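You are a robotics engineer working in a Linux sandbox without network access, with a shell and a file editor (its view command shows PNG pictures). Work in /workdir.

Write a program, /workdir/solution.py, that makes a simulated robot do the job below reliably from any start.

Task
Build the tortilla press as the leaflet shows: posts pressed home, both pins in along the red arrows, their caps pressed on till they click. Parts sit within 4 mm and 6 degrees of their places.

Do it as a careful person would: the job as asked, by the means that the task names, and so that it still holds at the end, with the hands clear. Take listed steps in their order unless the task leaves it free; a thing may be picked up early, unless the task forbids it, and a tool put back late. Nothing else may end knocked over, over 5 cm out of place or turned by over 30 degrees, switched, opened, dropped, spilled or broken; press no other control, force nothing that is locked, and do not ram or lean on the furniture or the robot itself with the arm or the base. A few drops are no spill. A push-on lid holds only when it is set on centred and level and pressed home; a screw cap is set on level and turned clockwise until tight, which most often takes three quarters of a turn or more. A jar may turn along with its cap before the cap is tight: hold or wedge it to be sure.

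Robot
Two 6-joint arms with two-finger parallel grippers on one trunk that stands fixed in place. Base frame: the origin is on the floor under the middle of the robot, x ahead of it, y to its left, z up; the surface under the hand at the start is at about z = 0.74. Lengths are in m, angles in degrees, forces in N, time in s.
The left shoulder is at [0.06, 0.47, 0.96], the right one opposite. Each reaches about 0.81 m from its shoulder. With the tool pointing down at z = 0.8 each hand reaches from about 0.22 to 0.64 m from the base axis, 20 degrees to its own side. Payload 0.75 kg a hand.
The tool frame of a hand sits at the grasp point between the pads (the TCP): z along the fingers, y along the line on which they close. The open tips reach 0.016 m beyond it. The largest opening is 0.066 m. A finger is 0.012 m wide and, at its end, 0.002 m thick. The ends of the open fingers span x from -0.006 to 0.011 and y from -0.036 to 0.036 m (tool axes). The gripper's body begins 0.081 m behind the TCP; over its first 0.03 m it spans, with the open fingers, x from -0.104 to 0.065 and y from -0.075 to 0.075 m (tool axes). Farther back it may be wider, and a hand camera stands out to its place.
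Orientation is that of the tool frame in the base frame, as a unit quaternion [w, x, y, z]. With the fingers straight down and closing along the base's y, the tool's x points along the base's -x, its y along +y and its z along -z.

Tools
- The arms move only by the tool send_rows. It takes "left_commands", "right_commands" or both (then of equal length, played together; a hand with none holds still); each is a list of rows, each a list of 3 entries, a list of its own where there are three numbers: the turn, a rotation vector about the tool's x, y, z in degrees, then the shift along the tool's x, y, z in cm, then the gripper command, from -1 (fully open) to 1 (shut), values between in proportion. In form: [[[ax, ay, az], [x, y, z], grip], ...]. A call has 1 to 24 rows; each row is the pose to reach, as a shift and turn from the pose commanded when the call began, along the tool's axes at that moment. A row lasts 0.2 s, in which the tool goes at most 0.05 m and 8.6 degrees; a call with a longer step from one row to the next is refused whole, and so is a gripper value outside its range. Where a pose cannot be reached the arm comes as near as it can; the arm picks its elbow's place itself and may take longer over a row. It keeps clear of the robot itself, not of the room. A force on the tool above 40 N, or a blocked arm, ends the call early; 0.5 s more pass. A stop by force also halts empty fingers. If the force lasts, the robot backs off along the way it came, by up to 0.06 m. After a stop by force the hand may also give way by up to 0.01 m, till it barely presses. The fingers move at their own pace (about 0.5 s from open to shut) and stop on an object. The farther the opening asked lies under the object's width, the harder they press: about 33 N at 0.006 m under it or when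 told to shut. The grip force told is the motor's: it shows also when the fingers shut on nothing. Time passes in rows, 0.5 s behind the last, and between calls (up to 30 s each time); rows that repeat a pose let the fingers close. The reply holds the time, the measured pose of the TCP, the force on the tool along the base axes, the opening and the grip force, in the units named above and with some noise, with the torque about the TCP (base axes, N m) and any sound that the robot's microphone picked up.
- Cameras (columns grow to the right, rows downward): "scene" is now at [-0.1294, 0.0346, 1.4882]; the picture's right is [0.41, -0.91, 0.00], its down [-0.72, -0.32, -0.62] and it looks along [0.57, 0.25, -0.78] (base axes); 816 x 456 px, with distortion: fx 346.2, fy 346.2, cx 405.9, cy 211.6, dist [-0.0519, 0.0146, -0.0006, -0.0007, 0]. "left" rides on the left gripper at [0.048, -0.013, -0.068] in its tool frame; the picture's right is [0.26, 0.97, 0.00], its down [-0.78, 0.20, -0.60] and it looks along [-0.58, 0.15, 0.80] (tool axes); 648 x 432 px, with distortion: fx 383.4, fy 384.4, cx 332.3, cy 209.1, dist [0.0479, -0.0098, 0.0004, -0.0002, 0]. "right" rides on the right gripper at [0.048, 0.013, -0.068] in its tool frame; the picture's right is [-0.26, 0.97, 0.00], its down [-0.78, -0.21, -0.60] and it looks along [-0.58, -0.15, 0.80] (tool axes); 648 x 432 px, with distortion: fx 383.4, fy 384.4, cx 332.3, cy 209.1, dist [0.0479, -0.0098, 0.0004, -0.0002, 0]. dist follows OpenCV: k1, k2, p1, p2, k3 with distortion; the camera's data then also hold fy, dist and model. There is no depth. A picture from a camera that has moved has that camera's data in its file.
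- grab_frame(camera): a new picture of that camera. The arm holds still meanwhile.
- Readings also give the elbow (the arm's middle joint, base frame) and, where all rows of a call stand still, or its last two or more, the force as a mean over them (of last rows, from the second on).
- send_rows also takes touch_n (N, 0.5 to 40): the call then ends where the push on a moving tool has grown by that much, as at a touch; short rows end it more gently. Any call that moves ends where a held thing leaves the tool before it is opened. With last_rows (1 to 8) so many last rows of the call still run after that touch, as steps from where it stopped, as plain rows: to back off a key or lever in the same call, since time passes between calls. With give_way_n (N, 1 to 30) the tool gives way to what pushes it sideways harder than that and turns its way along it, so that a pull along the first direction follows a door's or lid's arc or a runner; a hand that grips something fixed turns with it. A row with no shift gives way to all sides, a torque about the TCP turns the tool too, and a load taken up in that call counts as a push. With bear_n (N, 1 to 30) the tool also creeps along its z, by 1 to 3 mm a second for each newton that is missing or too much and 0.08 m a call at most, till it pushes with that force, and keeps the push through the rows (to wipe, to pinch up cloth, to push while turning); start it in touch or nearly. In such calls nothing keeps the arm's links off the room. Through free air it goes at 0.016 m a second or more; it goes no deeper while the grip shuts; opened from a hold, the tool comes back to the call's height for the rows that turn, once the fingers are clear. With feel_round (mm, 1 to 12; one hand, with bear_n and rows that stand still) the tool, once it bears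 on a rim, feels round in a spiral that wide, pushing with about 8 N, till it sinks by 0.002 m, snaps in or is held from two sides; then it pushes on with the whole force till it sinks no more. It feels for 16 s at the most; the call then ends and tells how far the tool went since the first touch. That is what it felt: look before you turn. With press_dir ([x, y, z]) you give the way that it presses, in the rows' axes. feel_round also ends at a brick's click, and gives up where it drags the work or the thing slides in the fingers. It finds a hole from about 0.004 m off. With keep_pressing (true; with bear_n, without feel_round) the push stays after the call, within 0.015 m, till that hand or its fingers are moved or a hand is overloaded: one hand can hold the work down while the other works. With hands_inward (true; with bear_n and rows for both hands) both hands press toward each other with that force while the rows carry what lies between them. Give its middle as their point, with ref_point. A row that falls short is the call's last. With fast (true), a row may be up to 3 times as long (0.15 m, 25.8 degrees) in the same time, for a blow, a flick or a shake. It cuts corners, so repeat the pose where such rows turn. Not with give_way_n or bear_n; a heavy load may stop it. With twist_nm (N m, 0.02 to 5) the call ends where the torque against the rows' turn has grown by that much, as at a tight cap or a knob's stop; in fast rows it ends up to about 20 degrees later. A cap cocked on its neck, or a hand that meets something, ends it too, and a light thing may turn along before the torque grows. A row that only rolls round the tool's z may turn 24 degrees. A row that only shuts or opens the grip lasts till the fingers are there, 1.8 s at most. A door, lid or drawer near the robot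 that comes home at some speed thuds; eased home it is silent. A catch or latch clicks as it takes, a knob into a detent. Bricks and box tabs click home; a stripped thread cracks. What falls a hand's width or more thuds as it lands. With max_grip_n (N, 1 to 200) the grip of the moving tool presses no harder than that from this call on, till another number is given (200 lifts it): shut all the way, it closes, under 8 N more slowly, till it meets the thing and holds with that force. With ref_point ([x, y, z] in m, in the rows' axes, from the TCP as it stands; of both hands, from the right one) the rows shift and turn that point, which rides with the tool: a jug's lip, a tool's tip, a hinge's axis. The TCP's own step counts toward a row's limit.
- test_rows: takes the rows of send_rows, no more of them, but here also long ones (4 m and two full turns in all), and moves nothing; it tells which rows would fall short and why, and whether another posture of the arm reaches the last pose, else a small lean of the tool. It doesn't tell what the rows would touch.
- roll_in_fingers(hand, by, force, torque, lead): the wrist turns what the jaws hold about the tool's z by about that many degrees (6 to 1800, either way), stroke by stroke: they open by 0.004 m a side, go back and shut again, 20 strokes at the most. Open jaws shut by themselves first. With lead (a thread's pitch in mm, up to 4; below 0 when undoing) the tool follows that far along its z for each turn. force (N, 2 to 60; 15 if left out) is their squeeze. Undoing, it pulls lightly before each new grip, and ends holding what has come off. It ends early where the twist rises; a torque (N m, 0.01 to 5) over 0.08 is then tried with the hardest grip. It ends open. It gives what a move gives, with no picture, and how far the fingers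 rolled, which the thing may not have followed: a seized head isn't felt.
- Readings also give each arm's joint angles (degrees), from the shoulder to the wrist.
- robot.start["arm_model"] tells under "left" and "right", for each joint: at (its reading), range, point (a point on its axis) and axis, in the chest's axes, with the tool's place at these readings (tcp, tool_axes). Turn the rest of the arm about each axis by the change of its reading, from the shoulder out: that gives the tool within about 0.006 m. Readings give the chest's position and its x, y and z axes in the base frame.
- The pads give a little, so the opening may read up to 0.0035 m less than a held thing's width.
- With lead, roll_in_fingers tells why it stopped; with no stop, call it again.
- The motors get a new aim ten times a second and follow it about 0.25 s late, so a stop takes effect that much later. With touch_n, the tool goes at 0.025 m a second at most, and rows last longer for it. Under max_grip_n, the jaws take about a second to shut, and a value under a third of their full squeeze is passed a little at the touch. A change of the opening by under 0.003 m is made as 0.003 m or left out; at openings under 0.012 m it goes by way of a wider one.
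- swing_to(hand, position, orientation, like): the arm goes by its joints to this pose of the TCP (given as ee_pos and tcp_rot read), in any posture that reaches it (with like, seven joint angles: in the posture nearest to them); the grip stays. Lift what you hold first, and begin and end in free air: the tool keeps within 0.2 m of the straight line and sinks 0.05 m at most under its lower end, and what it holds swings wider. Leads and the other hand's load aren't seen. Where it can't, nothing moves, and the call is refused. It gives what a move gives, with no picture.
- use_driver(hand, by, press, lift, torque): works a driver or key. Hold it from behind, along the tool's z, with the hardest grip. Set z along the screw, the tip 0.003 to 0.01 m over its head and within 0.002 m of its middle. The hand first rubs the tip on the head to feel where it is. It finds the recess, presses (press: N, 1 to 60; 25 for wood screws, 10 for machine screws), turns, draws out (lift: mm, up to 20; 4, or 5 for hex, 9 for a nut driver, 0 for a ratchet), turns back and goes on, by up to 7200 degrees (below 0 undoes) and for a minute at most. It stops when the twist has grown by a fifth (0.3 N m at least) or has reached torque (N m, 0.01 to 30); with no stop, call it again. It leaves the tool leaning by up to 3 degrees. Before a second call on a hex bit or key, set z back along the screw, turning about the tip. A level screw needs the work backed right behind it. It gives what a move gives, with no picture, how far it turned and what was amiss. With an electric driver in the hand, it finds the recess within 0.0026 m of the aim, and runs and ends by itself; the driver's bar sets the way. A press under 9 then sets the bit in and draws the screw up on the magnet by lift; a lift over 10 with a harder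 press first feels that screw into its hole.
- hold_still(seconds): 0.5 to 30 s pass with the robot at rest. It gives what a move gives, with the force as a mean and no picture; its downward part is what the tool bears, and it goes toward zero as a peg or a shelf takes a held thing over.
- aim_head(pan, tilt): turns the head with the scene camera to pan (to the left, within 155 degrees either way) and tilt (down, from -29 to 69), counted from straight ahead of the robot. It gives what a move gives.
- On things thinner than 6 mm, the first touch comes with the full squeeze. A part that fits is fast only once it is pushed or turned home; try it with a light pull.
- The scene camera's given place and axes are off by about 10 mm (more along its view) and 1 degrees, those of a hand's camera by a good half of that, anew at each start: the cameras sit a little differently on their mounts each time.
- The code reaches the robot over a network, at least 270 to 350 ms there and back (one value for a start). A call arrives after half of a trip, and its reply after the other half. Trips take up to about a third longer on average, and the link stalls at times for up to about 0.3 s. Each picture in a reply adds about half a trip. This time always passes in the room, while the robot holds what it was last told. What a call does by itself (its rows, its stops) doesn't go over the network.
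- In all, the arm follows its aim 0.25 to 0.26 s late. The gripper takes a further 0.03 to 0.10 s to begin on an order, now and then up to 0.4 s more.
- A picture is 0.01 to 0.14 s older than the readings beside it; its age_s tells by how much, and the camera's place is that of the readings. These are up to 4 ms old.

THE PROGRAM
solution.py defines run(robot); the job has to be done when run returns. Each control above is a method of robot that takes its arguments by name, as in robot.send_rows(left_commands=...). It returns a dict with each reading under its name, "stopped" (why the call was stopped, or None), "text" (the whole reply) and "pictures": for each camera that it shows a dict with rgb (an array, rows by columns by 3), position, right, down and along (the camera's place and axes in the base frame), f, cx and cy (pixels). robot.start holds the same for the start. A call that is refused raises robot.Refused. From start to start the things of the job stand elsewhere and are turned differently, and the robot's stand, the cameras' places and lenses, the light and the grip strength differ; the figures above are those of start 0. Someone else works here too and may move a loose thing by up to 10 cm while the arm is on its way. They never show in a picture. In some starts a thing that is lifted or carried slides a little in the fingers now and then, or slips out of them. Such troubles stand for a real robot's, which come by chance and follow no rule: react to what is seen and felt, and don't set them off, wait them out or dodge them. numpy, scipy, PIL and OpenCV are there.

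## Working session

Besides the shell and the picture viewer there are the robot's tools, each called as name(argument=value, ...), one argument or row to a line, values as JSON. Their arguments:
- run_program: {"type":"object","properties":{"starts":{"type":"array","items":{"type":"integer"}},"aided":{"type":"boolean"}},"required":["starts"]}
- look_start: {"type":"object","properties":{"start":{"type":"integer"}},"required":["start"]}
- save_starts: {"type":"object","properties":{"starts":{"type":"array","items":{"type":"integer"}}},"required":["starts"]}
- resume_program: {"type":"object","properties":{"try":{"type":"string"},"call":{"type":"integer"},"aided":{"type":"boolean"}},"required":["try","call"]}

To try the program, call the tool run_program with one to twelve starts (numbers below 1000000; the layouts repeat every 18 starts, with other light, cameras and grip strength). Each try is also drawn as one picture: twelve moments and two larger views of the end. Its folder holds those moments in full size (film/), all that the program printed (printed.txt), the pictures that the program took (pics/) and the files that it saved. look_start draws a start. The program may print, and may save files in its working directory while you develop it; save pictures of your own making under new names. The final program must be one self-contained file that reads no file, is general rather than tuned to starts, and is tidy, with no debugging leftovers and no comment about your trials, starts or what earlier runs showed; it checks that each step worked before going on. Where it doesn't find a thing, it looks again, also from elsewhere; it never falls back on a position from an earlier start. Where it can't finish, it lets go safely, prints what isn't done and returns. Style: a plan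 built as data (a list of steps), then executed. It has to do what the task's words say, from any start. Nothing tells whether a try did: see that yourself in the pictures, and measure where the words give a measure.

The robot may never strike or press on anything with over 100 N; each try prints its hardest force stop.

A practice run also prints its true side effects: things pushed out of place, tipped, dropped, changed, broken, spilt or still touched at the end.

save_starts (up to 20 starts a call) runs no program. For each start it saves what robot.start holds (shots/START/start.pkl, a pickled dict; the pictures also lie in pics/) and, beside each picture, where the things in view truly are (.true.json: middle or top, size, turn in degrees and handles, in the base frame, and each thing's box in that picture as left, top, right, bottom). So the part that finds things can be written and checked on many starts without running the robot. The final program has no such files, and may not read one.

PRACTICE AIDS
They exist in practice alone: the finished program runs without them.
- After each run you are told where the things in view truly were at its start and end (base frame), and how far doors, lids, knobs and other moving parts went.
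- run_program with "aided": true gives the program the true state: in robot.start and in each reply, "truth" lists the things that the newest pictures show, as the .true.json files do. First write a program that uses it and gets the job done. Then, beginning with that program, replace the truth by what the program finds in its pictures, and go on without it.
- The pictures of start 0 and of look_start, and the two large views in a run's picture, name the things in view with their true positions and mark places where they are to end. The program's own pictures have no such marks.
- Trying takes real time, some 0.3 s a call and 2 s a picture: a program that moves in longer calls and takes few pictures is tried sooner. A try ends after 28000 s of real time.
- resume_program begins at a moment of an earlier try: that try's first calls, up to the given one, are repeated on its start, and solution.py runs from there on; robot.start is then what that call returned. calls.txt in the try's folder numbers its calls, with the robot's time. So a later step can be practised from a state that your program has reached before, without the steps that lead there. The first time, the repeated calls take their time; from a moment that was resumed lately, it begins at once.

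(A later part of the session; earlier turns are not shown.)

```bash
cd /workdir && cat src/h_look.py
```

```text
from g_rig import *

# ---------------------------------------------------------------- looking

KIT = {'base': 'base', 'plate': 'plate', 'lever': 'lever', 'rest': 'rest',
       **{name: kind for name, (kind, _) in ON_REST.items()},
       **{f'{kind} {i}': kind for kind in ('tall post', 'short post') for i in (1, 2)}}
LEAFLET = Shape().loft([ring(x, 0.2, -0.215, 0.215, z) for x, z in ((-0.012, 0), (0.115, 0.275))], STEEL, 0.03).done()
FLAT = ('base', 'rest')
PAD = np.array([0.0047, 0, 0.009])
CAP_TURNS = np.concatenate([Rz(np.arange(0, 360, 30)), Ry([-90, 90])])


def in_fingers(T, mm, degrees):
    """Covariance, in its own axes, of a thing at T in the tool's frame that may have slid between the pads."""
    A = adjoint(inv(T) @ pose(None, PAD))
    return A @ spread(mm * np.array([1, 0.15, 1]), degrees * np.array([0.2, 1, 0.2])) @ A.T


def mouth_sign(picture, T, screens):
    """Up to 1 if a cap, at T in the camera's frame, has its dark bore at the expected end; down to -1 if not."""
    facing = unit(move(T, (CAP / 2, 0, 0))) @ T[:3, 0]
    rim, middle = (move(T, disc(CAP * (facing < 0), radius)) for radius in (0.0085, 0.0025))
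    if abs(facing) < 0.35 or blocked(middle, screens).any() or not picture.index(picture.project(middle))[1].all():
        return 0.0
    light = picture.map(0.5)[..., 0].ravel()
    rim, middle = (np.median(light[picture.index(picture.project(points))[0]]) for points in (rim, middle))
    return facing * np.clip((rim - middle - 0.14) / 0.14, -1, 1)


class Looker(Rig):
    """Keeps track of where things are."""

    def __init__(self, robot):
        super().__init__(robot)
        self.tables, self.table, self.unsure = {}, None, set()
        for side, arm in self.arms.items():
            picture = Picture(robot.start['pictures'][side])
            self.tables[side], arm.mount = picture.table, inv(tool_at(side, self.world.q[side])) @ picture.told
        self.start_afresh()

    def start_afresh(self):
        """Forgets all but where the hand cameras sit, which the fingertips in their first pictures tell."""
        readings, self.world = self.world.q, World()
        world = self.world
        world.q = readings
        world.put('scene camera', np.eye(4), spread(np.array([7, 7, 12]), 0.8), 'head')
        for side, arm in self.arms.items():
            camera = side + ' camera'
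            world.put(camera, arm.mount, spread(np.array([4, 4, 6]), 0.4), side)
            fit = locate(Picture(self.robot.start['pictures'][side]), finger_shape(self.robot.start[side + '_opening']),
                         inv(arm.mount), world.doubt(side, camera), (), self.rng)
            if fit.share > 0.5:
                world.learn(side, camera, fit.T, fit.info, fit.pull, spread(0.1, 0.1))

    def snap(self, camera):
        picture = Picture(self.call('grab_frame', camera=camera)['pictures'][camera], self.tables.get(camera))
        self.tables[camera], picture.camera = picture.table, camera + ' camera'
        if camera == 'scene':
            self.world.head = picture.told
        else:
            self.mask_fingers(picture, camera)
        return picture

    def mask_fingers(self, picture, side):
        for corners in hand(self.arms[side].opening).corners[:6]:
            picture.paint(picture.hidden, move(self.world.at(side, side + ' camera'), corners), 1)
        return picture

    def in_view(self, camera, but):
        """All that could stand in a camera's way, in its frame."""
        view, own = inv(self.world.at(camera)), camera.split()[0]
        bodies = self.bodies([*but, own])
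        held = self.world.held(own)
        if held and held not in but:
            bodies.append((self.world.at(held), self.world.shape(held)))
        return [(view @ T, shape) for T, shape in bodies]

    def screens(self, camera, *but):
        return [solid for T, shape in self.in_view(camera, but) for solid in solids_at(shape.solids, T)]

    def may_have_moved(self, name):
        """How far a thing may have got since it was last seen, short of being taken away."""
        world = self.world
        if name in world.slack:
            return world.slack[name]
        if world.parent[name] in SIDES:
            return in_fingers(world.local[name], 6, 12)
        tipping = float(name not in FLAT)
        return level(world.at(name), 6, 4, tipping, tipping, world.shape(name).middle)

    def spot(self, picture, name, stays=False):
        """Looks for a thing about where it should be: True if it is there, False if not, None if out of view."""
        world, camera, moved = self.world, picture.camera, self.may_have_moved(name)
        T, cov = world.at(name, camera), world.doubt(name, camera) + spread(0.4, 0.3)
        fit = picture.fits[name] = locate(picture, world.shape(name), T, cov, self.screens(camera, name), self.rng)
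        if fit.seen < 14:
            return None
        if (fit.share < 0.8 or fit.surprise > 15) and moved.any() and not stays:
            whole, screens = world.whole(name, KIT[name]), self.screens(camera, name, *world.riders(name))
            stayed = Fit(picture, whole, fit.T, T, cov, screens) if world.riders(name) else fit
            other = locate(picture, whole, T, cov + moved, screens, self.rng)
            convincing = other.merit > stayed.merit + 3 + 0.07 * other.seen * (stayed.share > 0.55)
            least_share, least_seen = (0.72, 130) if name in FLAT else (0.64, 24)
            if convincing and other.share > least_share and other.seen > least_seen and other.surprise < 40:
                fit = picture.fits[name] = other
                world.loosen(name, moved)
        if fit.share < 0.55 or fit.surprise > 40:
            return False
        world.learn(name, camera, fit.T, fit.info, fit.pull, EDGE_NOISE)
        return True

    def look(self, camera, *names):
        picture = self.snap(camera)
        return {name: self.spot(picture, name) for name in names}

    # -- finding

    def explained(self, picture, but):
        """The material that each pixel should show, going by all that is known."""
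        canvas = np.full(picture.hidden.shape, BLUE, np.uint8)
        bodies = self.in_view(picture.camera, but)
        for T, shape in sorted(bodies, key=lambda body: -norm(move(body[0], body[1].middle))):
            for corners, stuff in zip(shape.corners, shape.stuffs):
                picture.paint(canvas, move(T, corners), stuff if shape in SHAPES.values() else UNKNOWN, 2)
            for corners in shape.marks:
                picture.paint(canvas, move(T, corners), UNKNOWN, 1)
        return np.where(picture.hidden > 0, UNKNOWN, canvas)

    def surfaces(self, raised, but):
        """Where a part may lie, as pairs of a height and a mask on the map."""
        (x0, y0), (x1, y1) = self.table
        surfaces = [(TABLE, (MAP_X > x0 - 0.08) & (MAP_X < x1) & (MAP_Y > y0) & (MAP_Y < y1))]
        for name, top in (('base', DECK), ('plate', 0.02), ('rest', 0.004)):
            if raised and name in self.world.kind and name != but:
                T, size = self.world.at(name), self.world.shape(name).corners[0].max(0)
                on = move(inv(T), np.stack([MAP_X, MAP_Y, 0 * MAP_X], -1))
                surfaces.append((T[2, 3] + top, (abs(on[..., :2]) < size[:2] + 0.03).all(-1)))
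        return [surface for surface in surfaces if surface[1].any()]

    def find(self, picture, name, thorough=False):
        """Searches a whole picture for a part, lying the usual way on the table or, if thorough, in any way."""
        world, camera, kind = self.world, picture.camera, KIT[name]
        shape, view, riders = world.whole(name, kind), inv(world.at(camera)), world.riders(name)
        before = world.at(name) if name in world.slots else None
        explained, doubt = self.explained(picture, [name, *riders]), np.sqrt(np.diag(world.doubt(camera)))
        tipping = thorough and name not in FLAT
        seen = [sighting for height, allowed in self.surfaces(tipping, name)
                for rest in RESTS[kind][:None if thorough else 1]
                for sighting in sightings(picture, view, explained, allowed, kind, rest, height)]
        if thorough and before is not None:
            seen.append((0.5, before))
        if thorough and 'rest' in world.kind:
            seen += [(0.7, world.at('rest') @ T) for other, T in ON_REST.values() if other == kind
                     and all(gap(world.at(n), world.at('rest') @ T)[0] > 0.01 for n in world.kind if n != name)]
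        screens, best, best_merit = self.screens(camera, name, *riders), None, -np.inf
        for score, T in sorted(seen, key=lambda sighting: -sighting[0])[:24]:
            yaw, tilt = 5 if shape.radius > 0.02 else 12, 0.5 + np.degrees(doubt[3]) + 3 * tipping
            cov = level(T, 5, yaw, 1 + 1000 * doubt[2], tilt, shape.middle)
            fit = locate(picture, shape, view @ T, cov, screens, self.rng)
            merit = fit.merit + score * min(fit.seen, 150) * 0.6
            if before is not None and shape.radius > 0.1:
                merit -= gap(before, T)[1] / 10
            if fit.share > 0.6 and fit.seen > min(330 * shape.radius, 24) and merit > best_merit:
                best, best_merit = (fit, T, cov), merit
        if best:
            self.take_in(picture, name, *best, tipping)
            if kind == 'cap' or before is not None and camera == 'scene camera' and shape.radius < 0.06:
                self.unsure.add(name)
        return bool(best)

    def take_in(self, picture, name, fit, T, cov, tipping):
        """Notes a part that was looked for about T and found."""
        middle = SHAPES[KIT[name]].middle
        self.world.put(name, T, level(T, 30, 20, 0.5 + 1.5 * tipping, 0.15 + 3 * tipping, middle), None, KIT[name])
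        self.world.learn(name, picture.camera, fit.T, fit.info + inv(4 * cov), fit.pull, EDGE_NOISE)
        picture.fits[name] = fit

    def map_room(self, picture):
        """Finds the table and the leaflet; the arms keep off the leaflet and within the table's sides."""
        view = inv(self.world.at('scene camera'))
        self.table = (_, y0), (x1, y1) = table_top(picture, view)
        foot = leaflet_foot(picture, view, self.table)
        y0, y1 = min(y0, -0.62), max(y1, 0.555)
        walls = [(0, x1, y1 + 0.01, y1 + 0.2), (0, x1, y0 - 0.2, y0), (x1, x1 + 0.2, y0, y1)]
        self.fixtures = [(np.eye(4), TRUNK)] + [(foot, LEAFLET)] * (foot is not None)
        for wall in walls:
            self.fixtures.append((np.eye(4), Shape().loft([ring(*wall, z) for z in (TABLE, 1.4)], BLACK, 0.2).done()))

    def find_kit(self, picture):
        """Searches the scene picture for all parts that aren't known yet."""
        for name in KIT:
            if name in self.world.kind:
                continue
            if name in ON_REST:
                if 'rest' in self.world.kind:
                    self.world.put(name, ON_REST[name][1], spread(np.array([2, 0.5, 0.4]), 0.5), 'rest', KIT[name])
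            else:
                self.find(picture, name)

    def take_stock(self):
        """Checks in a scene picture that the loose things are where they were, and searches for those that aren't."""
        world = self.world
        self.park()
        picture = self.snap('scene')
        for name in KIT:
            gone = name in world.kind and world.parent[name] in (None, 'rest') and self.spot(picture, name) is False
            if name not in world.kind or gone and (name not in ON_REST or picture.fits[name].share < 0.3):
                found = name not in ON_REST and self.find(picture, name) or self.find(picture, name, True)
                if name == 'base' and not found:
                    self.seek(name)

    def find_missing(self):
        """Looks again for parts that are lost, first with the scene camera and then from elsewhere."""
        for name in KIT:
            if name not in self.world.kind:
                self.take_stock()
            if name not in self.world.kind:
                self.seek(name)

    def seek(self, name):
        """Searches for a part with the hand cameras, all over the table."""
        world, (x0, _) = self.world, self.table[0]
        points = [np.array([x, y, TABLE]) for x in (x0 + 0.03, x0 + 0.28, x0 + 0.45) for y in (-0.1, 0.1, -0.36, 0.36)]
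        last = world.at(name)[:3, 3] if name in world.slots else np.array([0.1, 0, TABLE])
        for point in sorted(points, key=lambda point: norm(point - last)):
            side = 'left' if point[1] > 0 else 'right'
            self.park(OTHER[side])
            q = self.viewpoints(side, point, (0.3, 0.36), 140)
            if len(q) and not world.held(side):
                self.set_grip(side, WIDEST)
                self.go(side, q[0])
                picture = self.snap(side)
                if name not in ON_REST and self.find(picture, name) or self.find(picture, name, True):
                    return
        raise Trouble(f'the {KIT[name]} is nowhere to be seen')

    # -- where to look from

    def viewpoints(self, side, point, distances, lowest=105, keep_off=()):
        """Postures in which the hand's camera looks at a point, the easier ones first."""
        world, rng, n = self.world, self.rng, 2000
        azimuth, tilt, roll = (rng.uniform(least, 180, n) for least in (-180, lowest, -180))
        eye = pose(None, point) @ Rz(azimuth) @ Ry(tilt) @ Rz(roll)
        T = eye @ shift(z=-rng.choice(distances, n)) @ Rx(rng.uniform(-12, 3, n)) @ inv(world.local[side + ' camera'])
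        q = np.vstack([joints_for(side, T, flip) for flip in (1, -1)])
        read = q - world.offsets[side]
        q = q[((read > LOWEST + 4) & (read < HIGHEST - 4)).all(1) & (abs(q[:, 4]) > 12)]
        q = q[np.argsort(norm((q - world.joints(side)) * SWEEP, axis=1) + rng.uniform(0, 0.8, len(q)))[:300]]
        return q[clearance(self.moving(side, q), self.bodies([side]) + list(keep_off)) > 0.032] if len(q) else q

    def take_view(self, side, point, groups, distances=(0.15, 0.2, 0.26), keep_off=(), known=spread(4, 3)):
        """Brings the hand's camera to where it adds most to what is known of how groups of things lie near a point."""
        world, camera = self.world, side + ' camera'
        postures = self.viewpoints(side, point, distances, keep_off=keep_off)[:24 * len(groups)]
        lens = self.mask_fingers(Picture(self.robot.start['pictures'][side]), side)
        screens = {name: solids_at(self.screens(camera, name), world.at(camera)) for group in groups for name in group}

        def doubt(q):
            view, noise = inv(tool_at(side, q) @ world.local[camera]), 0
            for group in groups:
                info = inv(spread(10, 8))
                for name in group:
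                    T = world.at(name)
                    edges = Edges(lens, world.shape(name), view @ T, solids_at(screens[name], view), pitch=6)
                    seen, A = lens.index(edges.uv)[1], adjoint(inv(T) @ pose(None, point))
                    info = info + A.T @ edges.tell(0.4 * seen * (seen.sum() > 10))[0] @ A
                noise = noise + inv(info)
            cov = inv(inv(known) + inv(noise))
            way = norm((q - world.joints(side)) * SWEEP)
            return np.sqrt(np.trace(cov[:3, :3]) + 0.05 ** 2 * np.trace(cov[3:, 3:])) * (1 + 0.25 * way)

        for q in sorted(postures, key=doubt)[:3]:
            with suppress(NoWay):
                self.go(side, q)
                return True
        return False

    def view_anew(self, point, earlier, name):
        """Brings a free hand's camera to a clear view of a point on a part, unlike the earlier ones. Gives the hand."""
        world = self.world
        for side in sorted(world.empty_hands(), key=lambda side: norm(point - shoulder(side))):
            camera, postures = side + ' camera', self.viewpoints(side, point, (0.14, 0.18), 120)[:150]
            eyes = (tool_at(side, postures) @ world.local[camera])[:, :3, 3] - point
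            screens = solids_at(self.screens(camera, name), pose(None, -point) @ world.at(camera))
            novelty = np.minimum(np.min([angle(eyes, eye) for eye in earlier], 0), 50) * ~blocked(eyes, screens)
            for i in np.argsort(-novelty.round(-1), kind='stable')[:3]:
                with suppress(NoWay):
                    self.park(OTHER[side])
                    self.set_grip(side, WIDEST)
                    self.go(side, postures[i])
                    earlier.append(eyes[i])
                    return side
        raise NoWay(f'there is no good view of the {KIT[name]}')

    def make_out(self, names):
        """Looks closely at small parts that have turned up somewhere new, as far as a hand's camera gets at them."""
        for name in sorted(self.unsure & set(names)):
            with suppress(NoWay):
                if KIT[name] == 'cap':
                    self.find_mouth(name)
                else:
                    middle = move(self.world.at(name), self.world.shape(name).middle)
                    self.find(self.snap(self.view_anew(middle, [Z], name)), name, True)
            self.unsure.discard(name)

    def find_mouth(self, name):
        """A loose cap looks much the same however it lies; close views from several sides tell where its mouth is."""
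        world, shape, earlier = self.world, self.world.shape(name), [Z]
        merits = signs = np.zeros(len(CAP_TURNS))
        for _ in range(3):
            middle = move(world.at(name), shape.middle)
            picture = self.snap(self.view_anew(middle, earlier, name))
            view, screens = inv(world.at(picture.camera)), self.screens(picture.camera, name)
            poses = pose(None, middle) @ CAP_TURNS @ pose(None, -shape.middle)
            covs = [level(T, 5, 12, 3, 6, shape.middle) for T in poses]
            fits = [locate(picture, shape, view @ T, cov, screens, self.rng) for T, cov in zip(poses, covs)]
            merits = merits + [max(fit.merit, -5) for fit in fits]
            signs = signs + [mouth_sign(picture, fit.T, screens) * (fit.share > 0.7) for fit in fits]
            best = merits.argmax()
            if fits[best].share > 0.55:
                self.take_in(picture, name, fits[best], poses[best], covs[best], True)
                if signs[best] < 0:
                    world.reframe(name, shift(CAP) @ Rz(180))

    # -- the first look

    def survey(self):
        """Finds the kit and learns from it how the cameras sit and how far off the arms' readings are."""
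        self.park()
        self.call('aim_head', pan=0, tilt=53)
        self.start_afresh()
        world, first = self.world, self.snap('scene')
        self.map_room(first)
        self.find_kit(first)
        if 'base' not in world.kind:
            raise Trouble('the base is not in view')
        big = [name for name in world.kind if name not in ON_REST]
        before = {name: world.at(name, 'scene camera') for name in big}
        for side in SIDES:
            for offset in ((-0.13, 0, 0.03), (0.1, 0, 0.03), (-0.08, -SIDES[side] * 0.2, 0)):
                if self.take_view(side, world.at('base')[:3, 3] + offset, [['base']], (0.25, 0.3)):
                    if self.look(side, *big)['base'] is False:
                        raise Trouble('the base is not where it was')
            self.park(side)
        last = self.snap('scene')
        for name, T in before.items():
            cov, screens = level(world.at(name), 2, 2, 0.1, 0.1), self.screens('scene camera', name)
            a, b = (locate(picture, world.shape(name), T, cov, screens, self.rng) for picture in (first, last))
            if b.share < a.share - 0.25 or gap(a.T, b.T)[0] > 0.003:
                raise Trouble(f'the {KIT[name]} was moved while the cameras were being lined up on it')
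        self.map_room(last)
        for name in KIT:
            if name not in world.kind:
                self.seek(name)
                self.find_kit(last)
```

```bash
cd /workdir && cat src/g_rig.py src/f_world.py src/e_find.py
```

```text
from f_world import *

# ---------------------------------------------------------------- driving the robot

# For each joint: how far it sags and sticks (degrees), its stiffness (N m a radian), how unwilling it is to make
# a small step, and how far the hand sweeps (m a degree).
SAG = np.array([0, 3.0, 1.0, 6.5, 3.5, 0])
STICK, STICK_UNDER_LOAD = np.array([[0.15, 0, 0, 0.14, 0.18, 0.28], [0, 2.3, 1.2, 0, 0, 0]])
STIFFNESS = np.radians([140, 210, 260, 75, 110, 13])
RELUCTANCE = np.array([0.05, 0.12, 0.15, 0.04, 0.04, 0.01])
SWEEP = np.radians([0.55, 0.55, 0.4, 0.15, 0.2, 0.1])
RAISE, RAISE_FOREARM = np.array([[0, -14, 0, 0, 0, 0], [0, 0, -14, 0, 14, 0]])
NEARNESS = np.diag([1, 1, 1, 0.04, 0.04, 0.04])
PARKED = np.array([0.0, -40, 122, 0, 98, 0])


class Trouble(Exception):
    """A step did not go as planned."""


class NoWay(Trouble):
    """The arm can't make a move; nothing has moved."""


def lag(side, q, way, force=np.zeros(3)):
    """By how many degrees each joint comes to rest beyond its aim, moving that way with a force on the tool."""
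    J, R = jacobian(side, q), tool_at(side, q)[:3, :3]
    lever = -R[2] @ (J[:3] + np.cross(J[3:].T, (-0.015, 0, -0.1)).T)
    return SAG * lever - way * (STICK + STICK_UNDER_LOAD * abs(lever)) + force @ R @ J[:3] / STIFFNESS


def sparing(side, q, highest):
    """As the posture q, with the shoulder raised no higher than given: elbow and wrist make up, and the hand leans."""
    T, q = tool_at(side, q), np.where(RAISE, max(q[1], highest), q)
    for _ in range(4):
        J = NEARNESS @ jacobian(side, q) * (RAISE == 0)
        q = q + np.degrees(np.linalg.pinv(J) @ NEARNESS @ twist_of(inv(tool_at(side, q)) @ T))
    return np.maximum(q, LOWEST + 2)


def pinned(side, q, T):
    """Rounded joint readings, made to agree with the tool's pose as it is told."""
    J = jacobian(side, q)
    miss = twist_of(inv(tool_at(side, q)) @ T)
    doubt = np.radians(0.04) ** 2
    return q + np.degrees(doubt * J.T @ np.linalg.solve(doubt * J @ J.T + spread(0.05, 0.06), miss))


class Arm:
    """What is known of an arm: its motors' aim, its grip and load, and how it drifts from the expected lag."""

    def __init__(self):
        self.aim, self.aim_known, self.mount, self.force = None, False, None, np.zeros(3)
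        self.grip, self.opening, self.width, self.weight = -1.0, WIDEST, 0.0, 0.0
        self.drift = np.zeros((3, 6))


class Rig:
    """The robot's controls, in terms of where things truly are."""

    def __init__(self, robot):
        self.robot, self.world, self.rng = robot, World(), np.random.default_rng(0)
        self.arms = {side: Arm() for side in SIDES}
        self.fixtures, self.heard = [(np.eye(4), TRUNK)], ''
        self.note(robot.start)
        for side in SIDES:
            self.lose_aim(side)

    def note(self, reply):
        """Takes in the readings and the sounds of a reply."""
        for side, arm in self.arms.items():
            if side + '_ee_pos' in reply:
                q = np.delete(reply[side + '_joint angles'], 2)
                T = pose(Rotation.from_quat(np.roll(reply[side + '_tcp_rot'], -1)).as_matrix(), reply[side + '_ee_pos'])
                self.world.read(side, pinned(side, q, T))
                arm.opening, arm.force = reply[side + '_opening'], np.array(reply[side + '_ft_force'])
        self.heard += str(reply.get('heard') or '')
        return reply

    def call(self, control, **arguments):
        try:
            return self.note(getattr(self.robot, control)(**arguments))
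        except self.robot.Refused as refusal:
            raise NoWay(f'the robot refused a move: {refusal}')

    def check_hands(self):
        """Fingers that have closed further have lost what they held."""
        for side, arm in self.arms.items():
            name = self.world.held(side)
            if name and arm.opening < arm.width - 0.005:
                kind, arm.weight = self.world.kind[name], 0.0
                self.world.forget(name)
                raise Trouble(f'the {kind} slipped out of the {side} hand')

    def lose_aim(self, side):
        """Guesses the motors' aim from the readings, once a move has been cut short."""
        arm = self.arms[side]
        arm.aim, arm.aim_known = self.aim_for(side, self.world.q[side], np.zeros(6), arm.force + arm.weight * Z), False

    def aim_for(self, side, q, way, force=np.zeros(3)):
        arm = self.arms[side]
        return q - lag(side, q, way, force - arm.weight * Z) - arm.drift[way.astype(int), range(6)]

    def overburdened(self, side, support=0.0):
        return burden(side, self.world.joints(side), self.arms[side].weight - support) > LIFTABLE

    def reading_for(self, side, T, near):
        """The joint readings at which the tool truly is at T."""
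        world = self.world
        q = joints_near(side, T @ inv(world.local[side]), near + world.offsets[side]) - world.offsets[side]
        if not np.isfinite(q).all():
            raise Trouble('a pose is out of reach')
        return q

    # -- plain moves

    def play(self, aims, **options):
        """Sends the arms through lists of joint aims, all of one length, as rows."""
        aims = {side: np.vstack([self.arms[side].aim, path]) for side, path in aims.items()}
        poses = [tool_at(side, path) for side, path in aims.items()]
        steps = np.max([np.maximum(d / 0.04, a / 7) for d, a in (gap(T[:-1], T[1:]) for T in poses)], 0)
        times = np.concatenate([i + np.arange(1, n + 1) / n for i, n in enumerate(np.floor(steps).astype(int) + 1)])
        for first in range(0, len(times), 24):
            rows, ends = {}, {}
            for side, path in aims.items():
                arm = self.arms[side]
                q = np.array([np.interp(times[first:first + 24], range(len(path)), joint) for joint in path.T]).T
                rows[side + '_commands'] = [[np.degrees(v[3:]).tolist(), (100 * v[:3]).tolist(), arm.grip]
                                            for v in twist_of(inv(tool_at(side, arm.aim)) @ tool_at(side, q))]
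                ends[side] = q[-1]
            reply = self.call('send_rows', **rows, **options)
            if 'out of reach' in reply['text'] and not reply['stopped']:
                reply['stopped'] = 'a row was out of reach'
            for side in aims:
                self.arms[side].aim = ends[side]
                if reply['stopped'] or abs(ends[side] - self.world.q[side]).max() > 30:
                    self.lose_aim(side)
            if reply['stopped']:
                break
        self.check_hands()
        return reply

    def swing(self, side, q):
        """Goes to a posture by the joints."""
        aim = self.aim_for(side, q, np.zeros(6))
        T = tool_at(side, aim)
        reply = self.call('swing_to', hand=side, position=T[:3, 3].tolist(), like=np.insert(aim, 2, 0).tolist(),
                          orientation=np.roll(Rotation.from_matrix(T[:3, :3]).as_quat(), 1).tolist())
        self.arms[side].aim, self.arms[side].aim_known = aim, True
        if reply['stopped']:
            self.lose_aim(side)
        self.check_hands()
        if reply['stopped']:
            raise Trouble(f'the arm was stopped: {reply["stopped"]}')

    def travel(self, side, q):
        """Goes to a posture as swing does, but in rows."""
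        start, aim = self.arms[side].aim, self.aim_for(side, q, np.zeros(6))
        tools = tool_at(side, np.linspace(start, aim, 21))
        distance, degrees = gap(tools[:-1], tools[1:])
        step = 0.03 - 0.0035 * self.arms[side].weight
        count = int(max(20 * distance.max() / step, 20 * degrees.max() / 6.8, abs(aim - start).max() / 9)) + 1
        reply = self.play({side: np.vstack([np.linspace(start, aim, count + 1)[1:], aim])})
        if reply['stopped'] or abs(self.world.q[side] - q).max() > 15:
            raise Trouble(f'the arm did not get to its posture: {reply["stopped"]}')

    def set_grip(self, side, opening, squeeze=200):
        arm = self.arms[side]
        arm.grip = float(np.clip(1 - 2 * opening / WIDEST, -1, 1))
        return self.play({side: [arm.aim] * 3}, max_grip_n=squeeze)

    def follow(self, side, path, free=True, force=np.zeros(3), **options):
        """Moves through joint readings, leading each joint by its friction, and eases off at the end."""
        arm, start = self.arms[side], self.world.q[side]
        if self.overburdened(side, force[2]):
            path = np.array([sparing(side, q, start[1]) for q in path])
        steps = np.diff(np.vstack([start, path]), axis=0)
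        ways = np.sign(steps) * (abs(steps).sum(0) > 0.06)
        aims = [self.aim_for(side, q, way, force) for q, way in zip([start, *path], [ways[0], *ways])]
        reply = self.play({side: aims + aims[-1:] * 2 + [self.aim_for(side, path[-1], np.zeros(6), force)]}, **options)
        if free and reply['stopped']:
            raise Trouble(f'the arm was stopped: {reply["stopped"]}')
        if free:
            way, miss = ways[-1].astype(int), np.clip(self.world.q[side] - path[-1], -0.7, 0.7)
            arm.drift += 0.1 * miss * abs(way)
            arm.drift[way, range(6)] += 0.15 * miss * abs(way)
        return reply

    def line(self, side, T, speed=0.06, via=(), **options):
        """Moves the tool straight to T, or by way of other poses."""
        stops, q, path = [self.world.at(side), *via, T], self.world.q[side], []
        for A, B in zip(stops, stops[1:]):
            distance, degrees = gap(A, B)
            for P in between(A, B, int(max(distance / (0.2 * speed), degrees / 5)) + 1):
                q = self.reading_for(side, P, q)
                path.append(q)
        return self.follow(side, np.array(path), **options)

    def settle(self, side, T, point=np.zeros(3), loose=np.zeros(3), within=0.0006, tries=5, **options):
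        """Nudges the joints until a point that rides with the tool is where it would be with the tool at T.

        An error along the loose direction counts for little."""
        at_point = adjoint(pose(None, -point))
        weights, along = NEARNESS.copy(), loose @ T[:3, :3]
        weights[:3, :3] -= 0.75 * np.outer(along, along)
        for attempt in range(tries + 1):
            miss = weights @ at_point @ twist_of(inv(self.world.at(side)) @ T)
            if norm(miss) < within or attempt == tries:
                return norm(miss)
            J = weights @ at_point @ jacobian(side, self.world.joints(side))
            step = np.degrees(np.linalg.solve(J.T @ J + np.diag(RELUCTANCE ** 2), J.T @ miss))
            self.follow(side, (self.world.q[side] + step * (abs(step) > 0.06))[None], **options)

    def push(self, loads, rows=4):
        """Leans on things: each hand aims at a pose and, beyond it, as far as it takes to meet a force."""
        aims = {}
        for side, (T, force) in loads.items():
            aim = self.aim_for(side, self.reading_for(side, T, self.world.q[side]), np.zeros(6), force)
            aims[side] = np.vstack([np.linspace(self.arms[side].aim, aim, rows + 1)[1:], [aim] * 2])
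        return self.play(aims)

    def relax(self, *sides):
        """Takes the load off hands where they stand."""
        self.push({side: (self.world.at(side), self.arms[side].weight * Z) for side in sides})

    # -- keeping clear

    def bodies(self, ignore=()):
        """All that is known to stand in the room, as pairs of a pose and a shape."""
        world = self.world
        bodies = [(world.at(name), world.shape(name)) for name in world.kind
                  if name not in ignore and world.parent[name] not in set(ignore) & set(SIDES)]
        for side, arm in self.arms.items():
            if side not in ignore:
                bodies += arm_bodies(side, world.joints(side), arm.opening)
        return bodies + self.fixtures

    def moving(self, side, q):
        """The arm and what it holds, at true joint angles."""
        bodies = arm_bodies(side, q, self.arms[side].opening)
        held = self.world.held(side)
        return bodies + ([(bodies[0][0] @ self.world.local[held], self.world.shape(held))] if held else [])

    def route(self, side, goal):
        """Waypoints, in true joint angles, from where the arm is to the goal."""
        start, obstacles, held = self.world.joints(side), self.bodies([side]), self.world.held(side)
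        ends = clearance(self.moving(side, np.array([start, goal])), obstacles)
        if ends[1] < 0.004:
            raise NoWay('there is no room for the arm where it should go')
        heavy = held and self.world.kind[held] == 'plate'

        def clear(a, b):
            q = np.linspace(a, b, int(norm((b - a) * SWEEP) / 0.012) + 3)
            tool = tool_at(side, q)
            need = np.min([room - 0.002 + 0.15 * norm((q - end) * SWEEP, axis=1)
                           for room, end in zip(ends, (start, goal))], 0)
            if tool[:, 2, 3].min() < min(tool[0, 2, 3], tool[-1, 2, 3]) - 0.03:
                return False
            if b[1] < a[1] - 1 and burden(side, q, self.arms[side].weight).max() > LIFTABLE:
                return False
            if heavy and angle((tool @ self.world.local[held])[:, :3, 2], Z).max() > 35:
                return False
            return all((clearance(self.moving(side, q[part]), obstacles) > np.minimum(need[part], 0.025)).all()
                       for part in (slice(1, None, 5), slice(None)))

        if clear(start, goal):
            return [goal]
        upward = RAISE_FOREARM if self.overburdened(side) else RAISE
        for attempt in range(400):
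            share = self.rng.uniform(0.2, 0.8)
            noise = self.rng.standard_normal((2, 6)) * (1, 1, 1, 2, 2, 2) * min(1 + attempt / 6, 30)
            ways = [start + share * (goal - start)] if attempt % 2 == 0 else [start, goal]
            lift = upward * self.rng.uniform(0.3, min(0.6 + attempt / 15, 2))
            ways = [np.clip(q + n + lift, LOWEST + 5, HIGHEST - 5) for q, n in zip(ways, noise)]
            stops = [start] + ways + [goal]
            if min(abs(q[4]) for q in ways) < 25:
                continue
            roomy = (clearance(self.moving(side, np.array(ways)), obstacles) > 0.025).all()
            if roomy and all(map(clear, stops, stops[1:])):
                return stops[1:]
        raise NoWay('there is no clear way for the arm')

    def go(self, side, goal):
        """Takes the arm to a posture by a clear way. What it holds is carried in rows."""
        if self.overburdened(side):
            goal = sparing(side, goal, min(self.world.joints(side)[1], goal[1] + 10))
        for q in self.route(side, goal):
            q, carrying = q - self.world.offsets[side], self.world.held(side)
            if carrying:
                self.travel(side, q)
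            if not carrying or not self.arms[side].aim_known:
                try:
                    self.swing(side, q)
                except NoWay:
                    self.travel(side, q)

    def park(self, *sides):
        """Takes empty hands out of the way."""
        for side in sides or SIDES:
            if not self.world.held(side) and abs(self.world.joints(side) - PARKED).max() > 8:
                self.go(side, PARKED)
from e_find import *

# ---------------------------------------------------------------- what is where

FLEX = spread(0.8, 0.2)
EDGE_NOISE = spread(0.15, 0.15)


class World:
    """A Kalman filter over the arms' joint errors, the cameras' mounts and the poses of the things.

    Everything is a frame on a parent: the room (None), a hand, the head or another thing.
    A part that sits in a hole or socket has its slack noted: how far it can shift there."""

    def __init__(self):
        self.slots, self.local, self.parent, self.kind, self.slack = {}, {}, {}, {}, {}
        self.cov = np.zeros((0, 0))
        self.q, self.offsets, self.head = {}, {}, np.eye(4)
        for side in SIDES:
            self._slot(side + ' joints', np.diag(np.radians([1.2, 0.8, 0.8, 2.5, 2.5, 2.5]) ** 2))
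            self.offsets[side] = np.zeros(6)
            self.put(side, np.eye(4), FLEX)

    def _slot(self, name, cov):
        if name not in self.slots:
            self.slots[name] = slice(len(self.cov), len(self.cov) + 6)
            self.cov = np.pad(self.cov, (0, 6))
        i = self.slots[name]
        self.cov[i], self.cov[:, i] = 0, 0
        self.cov[i, i] = cov

    def put(self, name, T, cov, parent=None, kind=None):
        self._slot(name, cov)
        self.local[name], self.parent[name] = T, parent
        self.slack.pop(name, None)
        if kind:
            self.kind[name] = kind

    def forget(self, name):
        self.attach(name, None)
        self.kind.pop(name, None)
        self.slack.pop(name, None)

    def riders(self, name):
        return [other for other in self.kind if self.parent[other] == name]

    def reframe(self, name, S):
        """Describes a symmetric thing by another of its equivalent frames."""
        F = np.eye(len(self.cov))
        F[self.slots[name], self.slots[name]] = adjoint(inv(S))
        self.cov, self.local[name] = F @ self.cov @ F.T, self.local[name] @ S

    def shape(self, name):
        return SHAPES[self.kind[name]]

    def whole(self, name, kind):
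        """The shape of a thing with all that rides on it."""
        riders = [(self.local[rider], self.shape(rider)) for rider in self.riders(name)]
        return combined([(np.eye(4), SHAPES[kind])] + riders) if riders else SHAPES[kind]

    def read(self, side, q):
        """Takes an arm's joint readings; what was known of its flex fades as it moves."""
        i, keep = self.slots[side], np.exp(-norm(q - self.q.get(side, q)) / 60)
        self.cov[i] *= keep
        self.cov[:, i] *= keep
        self.cov[i, i] += (1 - keep ** 2) * FLEX
        self.local[side], self.q[side] = twist(keep * twist_of(self.local[side])), q

    def frame(self, name):
        """A frame's pose in the room, and how it depends on the filter's state."""
        J = np.zeros((6, len(self.cov)))
        if name is None or name == 'head':
            return self.head if name else np.eye(4), J
        if name in SIDES:
            q = self.q[name] + self.offsets[name]
            T, J[:, self.slots[name + ' joints']] = tool_at(name, q), jacobian(name, q)
        else:
            T, J = self.frame(self.parent[name])
        J = adjoint(inv(self.local[name])) @ J
        J[:, self.slots[name]] += np.eye(6)
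        return T @ self.local[name], J

    def at(self, name, seen_from=None):
        return inv(self.frame(seen_from)[0]) @ self.frame(name)[0]

    def relative(self, name, seen_from):
        (A, Ja), (B, Jb) = self.frame(seen_from), self.frame(name)
        T = inv(A) @ B
        return T, Jb - adjoint(inv(T)) @ Ja

    def doubt(self, name, seen_from=None):
        J = self.relative(name, seen_from)[1]
        return J @ self.cov @ J.T

    def attach(self, name, parent):
        T, J = self.relative(name, parent)
        F = np.eye(len(self.cov))
        F[self.slots[name]] = J
        self.cov = F @ self.cov @ F.T
        self.local[name], self.parent[name] = T, parent

    def loosen(self, name, cov):
        self.cov[self.slots[name], self.slots[name]] += cov

    def learn(self, name, seen_from, T, info, pull=np.zeros(6), noise=np.zeros((6, 6))):
        """Takes in that a frame lies at T from another, with the given information matrix."""
        expected, J = self.relative(name, seen_from)
        soften = inv(np.eye(6) + info @ noise)
        pull, info = soften @ (info @ twist_of(inv(expected) @ T) + pull), soften @ info
        gain = self.cov @ J.T @ inv(np.eye(6) + info @ J @ self.cov @ J.T)
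        step = gain @ pull
        self.cov -= gain @ info @ J @ self.cov
        self.cov = (self.cov + self.cov.T) / 2
        for side in SIDES:
            self.offsets[side] = self.offsets[side] + np.degrees(step[self.slots[side + ' joints']])
        for key in self.local:
            self.local[key] = self.local[key] @ twist(step[self.slots[key]])

    def held(self, side):
        return next(iter(self.riders(side)), None)

    def empty_hands(self):
        return [side for side in SIDES if not self.held(side)]

    def joints(self, side):
        return self.q[side] + self.offsets[side]


def level(T, mm, degrees, up_mm=0.0, tilt=0.0, pivot=(0, 0, 0)):
    """Covariance, in its own axes, of a thing at T that may have slid and turned on a level surface."""
    A = adjoint(pose(T[:3, :3].T, pivot))
    return A @ spread(np.array([mm, mm, up_mm]), np.array([tilt, tilt, degrees])) @ A.T
from d_see import *

# ---------------------------------------------------------------- finding things by their colour

BLUE, UNKNOWN = 6, 7
PITCH = 0.003
MAP_X, MAP_Y = np.meshgrid(np.arange(0.12, 1.1, PITCH), np.arange(-0.85, 0.85, PITCH), indexing='ij')
# Brightness and hues of oak, pine, walnut, red, steel or paper, black and the table, and their spreads.
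LOOKS = np.array([[-0.2, 0.93, 0.025], [0.05, 0.78, 0.04], [-0.5, 0.68, -0.07], [-0.2, 1.1, -0.37], [0.3, 0.34, 0],
                  [-0.8, 0.3, 0], [0, 0.03, 0]], np.float32)
LOOKS_SPREAD = np.array([[0.5, 0.17, 0.04], [0.5, 0.15, 0.04], [0.45, 0.2, 0.04], [0.5, 0.3, 0.12], [0.4, 0.11, 0.04],
                         [0.35, 0.14, 0.04], [0.5, 0.11, 0.04]], np.float32)
GLARE = np.float32([0.7, 0.33, 0])


def materials(picture):
    """For each pixel, how likely it shows each material; the two light woods count as one."""
    if picture.colours is None:
        off = picture.map(0.5)[:, :, None] - LOOKS
        d = np.min([np.sum(((off - glare * (GLARE - LOOKS)) / LOOKS_SPREAD) ** 2, -1) + 4 * glare
                    for glare in (0, 0.35)], 0)
        p = np.exp(-0.5 * (d - d.min(-1, keepdims=True)))
        picture.colours = p = p / p.sum(-1, keepdims=True)
        p[..., OAK] = p[..., PINE] = p[..., OAK] + p[..., PINE]
    return picture.colours


def from_above(picture, view, image, height):
    """An image of the picture's size as a map of the level plane at that height; zero where it is not seen."""
    points = move(view, np.stack([MAP_X, MAP_Y, np.full_like(MAP_X, height)], -1).astype(np.float32))
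    uv = picture.project(points).astype(np.float32)
    ahead = norm(points[..., :2], axis=-1) < 1.55 * points[..., 2]
    return cv2.remap(image.astype(np.float32), uv[..., 0], uv[..., 1], cv2.INTER_LINEAR) * ahead


def stencil(polygons, radius):
    """Convex outlines, in m round the middle, drawn at the map's pitch."""
    half = int(radius / PITCH) + 7
    fine = np.zeros((6 * half + 3,) * 2, np.uint8)
    for points in polygons:
        cv2.fillConvexPoly(fine, cv2.convexHull(np.rint(3 * (points[:, 1::-1] / PITCH + half) + 1).astype(np.int32)), 1)
    return cv2.resize(fine.astype(np.float32), (2 * half + 1,) * 2, interpolation=cv2.INTER_AREA)


def matched(image, kernel):
    return cv2.filter2D(image, -1, kernel, borderType=cv2.BORDER_CONSTANT)


def table_top(picture, view):
    """The least and greatest x and y of the table's top, as far as it shows."""
    blue = from_above(picture, view, materials(picture)[..., BLUE], TABLE) > 0.7
    _, labels, stats, _ = cv2.connectedComponentsWithStats(cv2.erode(blue.astype(np.uint8), np.ones((5, 5))))
    top = np.isin(labels, 1 + np.flatnonzero(stats[1:, cv2.CC_STAT_AREA] > 0.25 * stats[1:, cv2.CC_STAT_AREA].max()))
    x, y = MAP_X[top.sum(1) > 0.2 / PITCH, 0], MAP_Y[0, top.sum(0) > 0.15 / PITCH]
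    return np.array([[x.min() + 0.01, y.min()], [x.max(), y.max()]])


def leaflet_foot(picture, view, table):
    """The pose of the line on which the leaflet stands, or None."""
    light, warmth, _ = np.moveaxis(picture.map(0.5), -1, 0)
    paper = from_above(picture, view, (light > -0.15) & (warmth > 0.18) & (warmth < 0.66), TABLE)
    paper = (2 * paper - 1) * (MAP_X < table[1, 0]) * (MAP_Y > table[0, 1]) * (MAP_Y < table[1, 1])
    found = []
    for yaw in range(-30, 31, 3):
        sheet = stencil([move(Rz(yaw), ring(0, 0.1, -0.21, 0.21, 0))], 0.26)
        round_it = stencil([move(Rz(yaw), ring(-0.03, 0.03, -0.24, 0.24, 0))], 0.26)
        weights = np.where(sheet > 0, sheet * (0.25 + round_it), -round_it)
        score = matched(paper, weights / abs(weights).sum())
        i = score.argmax()
        found.append((score.flat[i], yaw, MAP_X.flat[i], MAP_Y.flat[i]))
    score, yaw, x, y = max(found)
    return shift(x, y, TABLE) @ Rz(yaw) if score > 0.25 else None


def lying(kind, turned):
    """A part turned so, on a surface at the origin."""
    points = move(turned, SHAPES[kind].points)
    return pose(None, -np.r_[(points.min(0) + points.max(0))[:2] / 2, points[:, 2].min()]) @ turned


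POST_RESTS = [Ry(-90), Rx(90), Rx(180), Rx(0)]
RESTS = {kind: [lying(kind, turned) for turned in ways] for kind, ways in {
    'base': [Rx(0)], 'plate': [Rx(0)], 'rest': [Rx(0)], 'lever': [Rx(0), Ry(90)], 'short post': POST_RESTS,
    'tall post': POST_RESTS, 'pin': [Ry(3.7)], 'cap': [Rx(0), Ry(-90), Ry(90)]}.items()}


def coloured_solids(kind, rest):
    """Corners and material of the solids that a part shows; the rest is known by what lies on it."""
    bodies = [(kind, rest)] + [(other, rest @ T) for other, T in ON_REST.values() if kind == 'rest']
    return [(move(T, corners), stuff) for k, T in bodies for corners, stuff in zip(SHAPES[k].corners, SHAPES[k].stuffs)]


def sightings(picture, view, explained, allowed, kind, rest, height):
    """Places where a part, lying so at that height, would account for colours that nothing known does.

    Gives pairs of a score, up to 1, and the part's pose."""
    colours, radius, solids = materials(picture), SHAPES[kind].radius, coloured_solids(kind, rest)
    expected = np.take_along_axis(colours, np.minimum(explained, BLUE)[..., None].astype(int), -1)[..., 0]
    crop = np.ix_(allowed.any(1), allowed.any(0))
    x, y, maps = MAP_X[crop], MAP_Y[crop], {}
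    for stuff in dict.fromkeys(stuff for _, stuff in solids):
        above = 0.6 * next(corners[:, 2].max() for corners, s in solids if s == stuff)
        own = colours[..., stuff]
        gain = np.where(explained == BLUE, own - 0.25 * (1 - own) - 0.75 * expected, own - expected)
        maps[stuff] = (from_above(picture, view, gain * (explained != UNKNOWN), height + above) * allowed)[crop]
    yaws = np.arange(0, 360, 5 if radius > 0.08 else 10 if radius > 0.02 else 30)
    scores = np.zeros((len(yaws),) + x.shape, np.float32)
    for score, yaw in zip(scores, yaws):
        covered = 0
        for stuff in list(maps)[::-1]:
            inside = stencil([move(Rz(yaw), corners) for corners, s in solids if s == stuff], radius)
            fringe = cv2.dilate(inside, np.ones((9, 9))) - cv2.dilate(inside, np.ones((3, 3)))
            score += matched(maps[stuff], inside * (1 - covered)) - 0.4 * matched(np.maximum(maps[stuff], 0), fringe)
            covered = np.maximum(covered, inside)
        score /= covered.sum()
    found, best = [], scores.max(0)
    least = max(0.15, 0.6 * best.max())
    for _ in range(3):
        distance = np.hypot(x - x.flat[best.argmax()], y - y.flat[best.argmax()])
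        near = np.flatnonzero(distance < 0.006 + 0.25 * radius)
        local = scores.reshape(len(yaws), -1)[:, near]
        top, where = local.max(1), near[local.argmax(1)]
        crests = (top >= np.roll(top, 1)) & (top >= np.roll(top, -1))
        peaks = np.flatnonzero(crests & (top > max(least, top.max() - 0.2)))
        for i in range(len(yaws)) if kind == 'cap' and len(peaks) else peaks[np.argsort(-top[peaks])][:4]:
            found.append((float(top[i]), shift(x.flat[where[i]], y.flat[where[i]], height) @ Rz(yaws[i]) @ rest))
        best = np.where(distance < 0.012 + 0.5 * radius, -1, best)
        if best.max() < least:
            break
    return found
```

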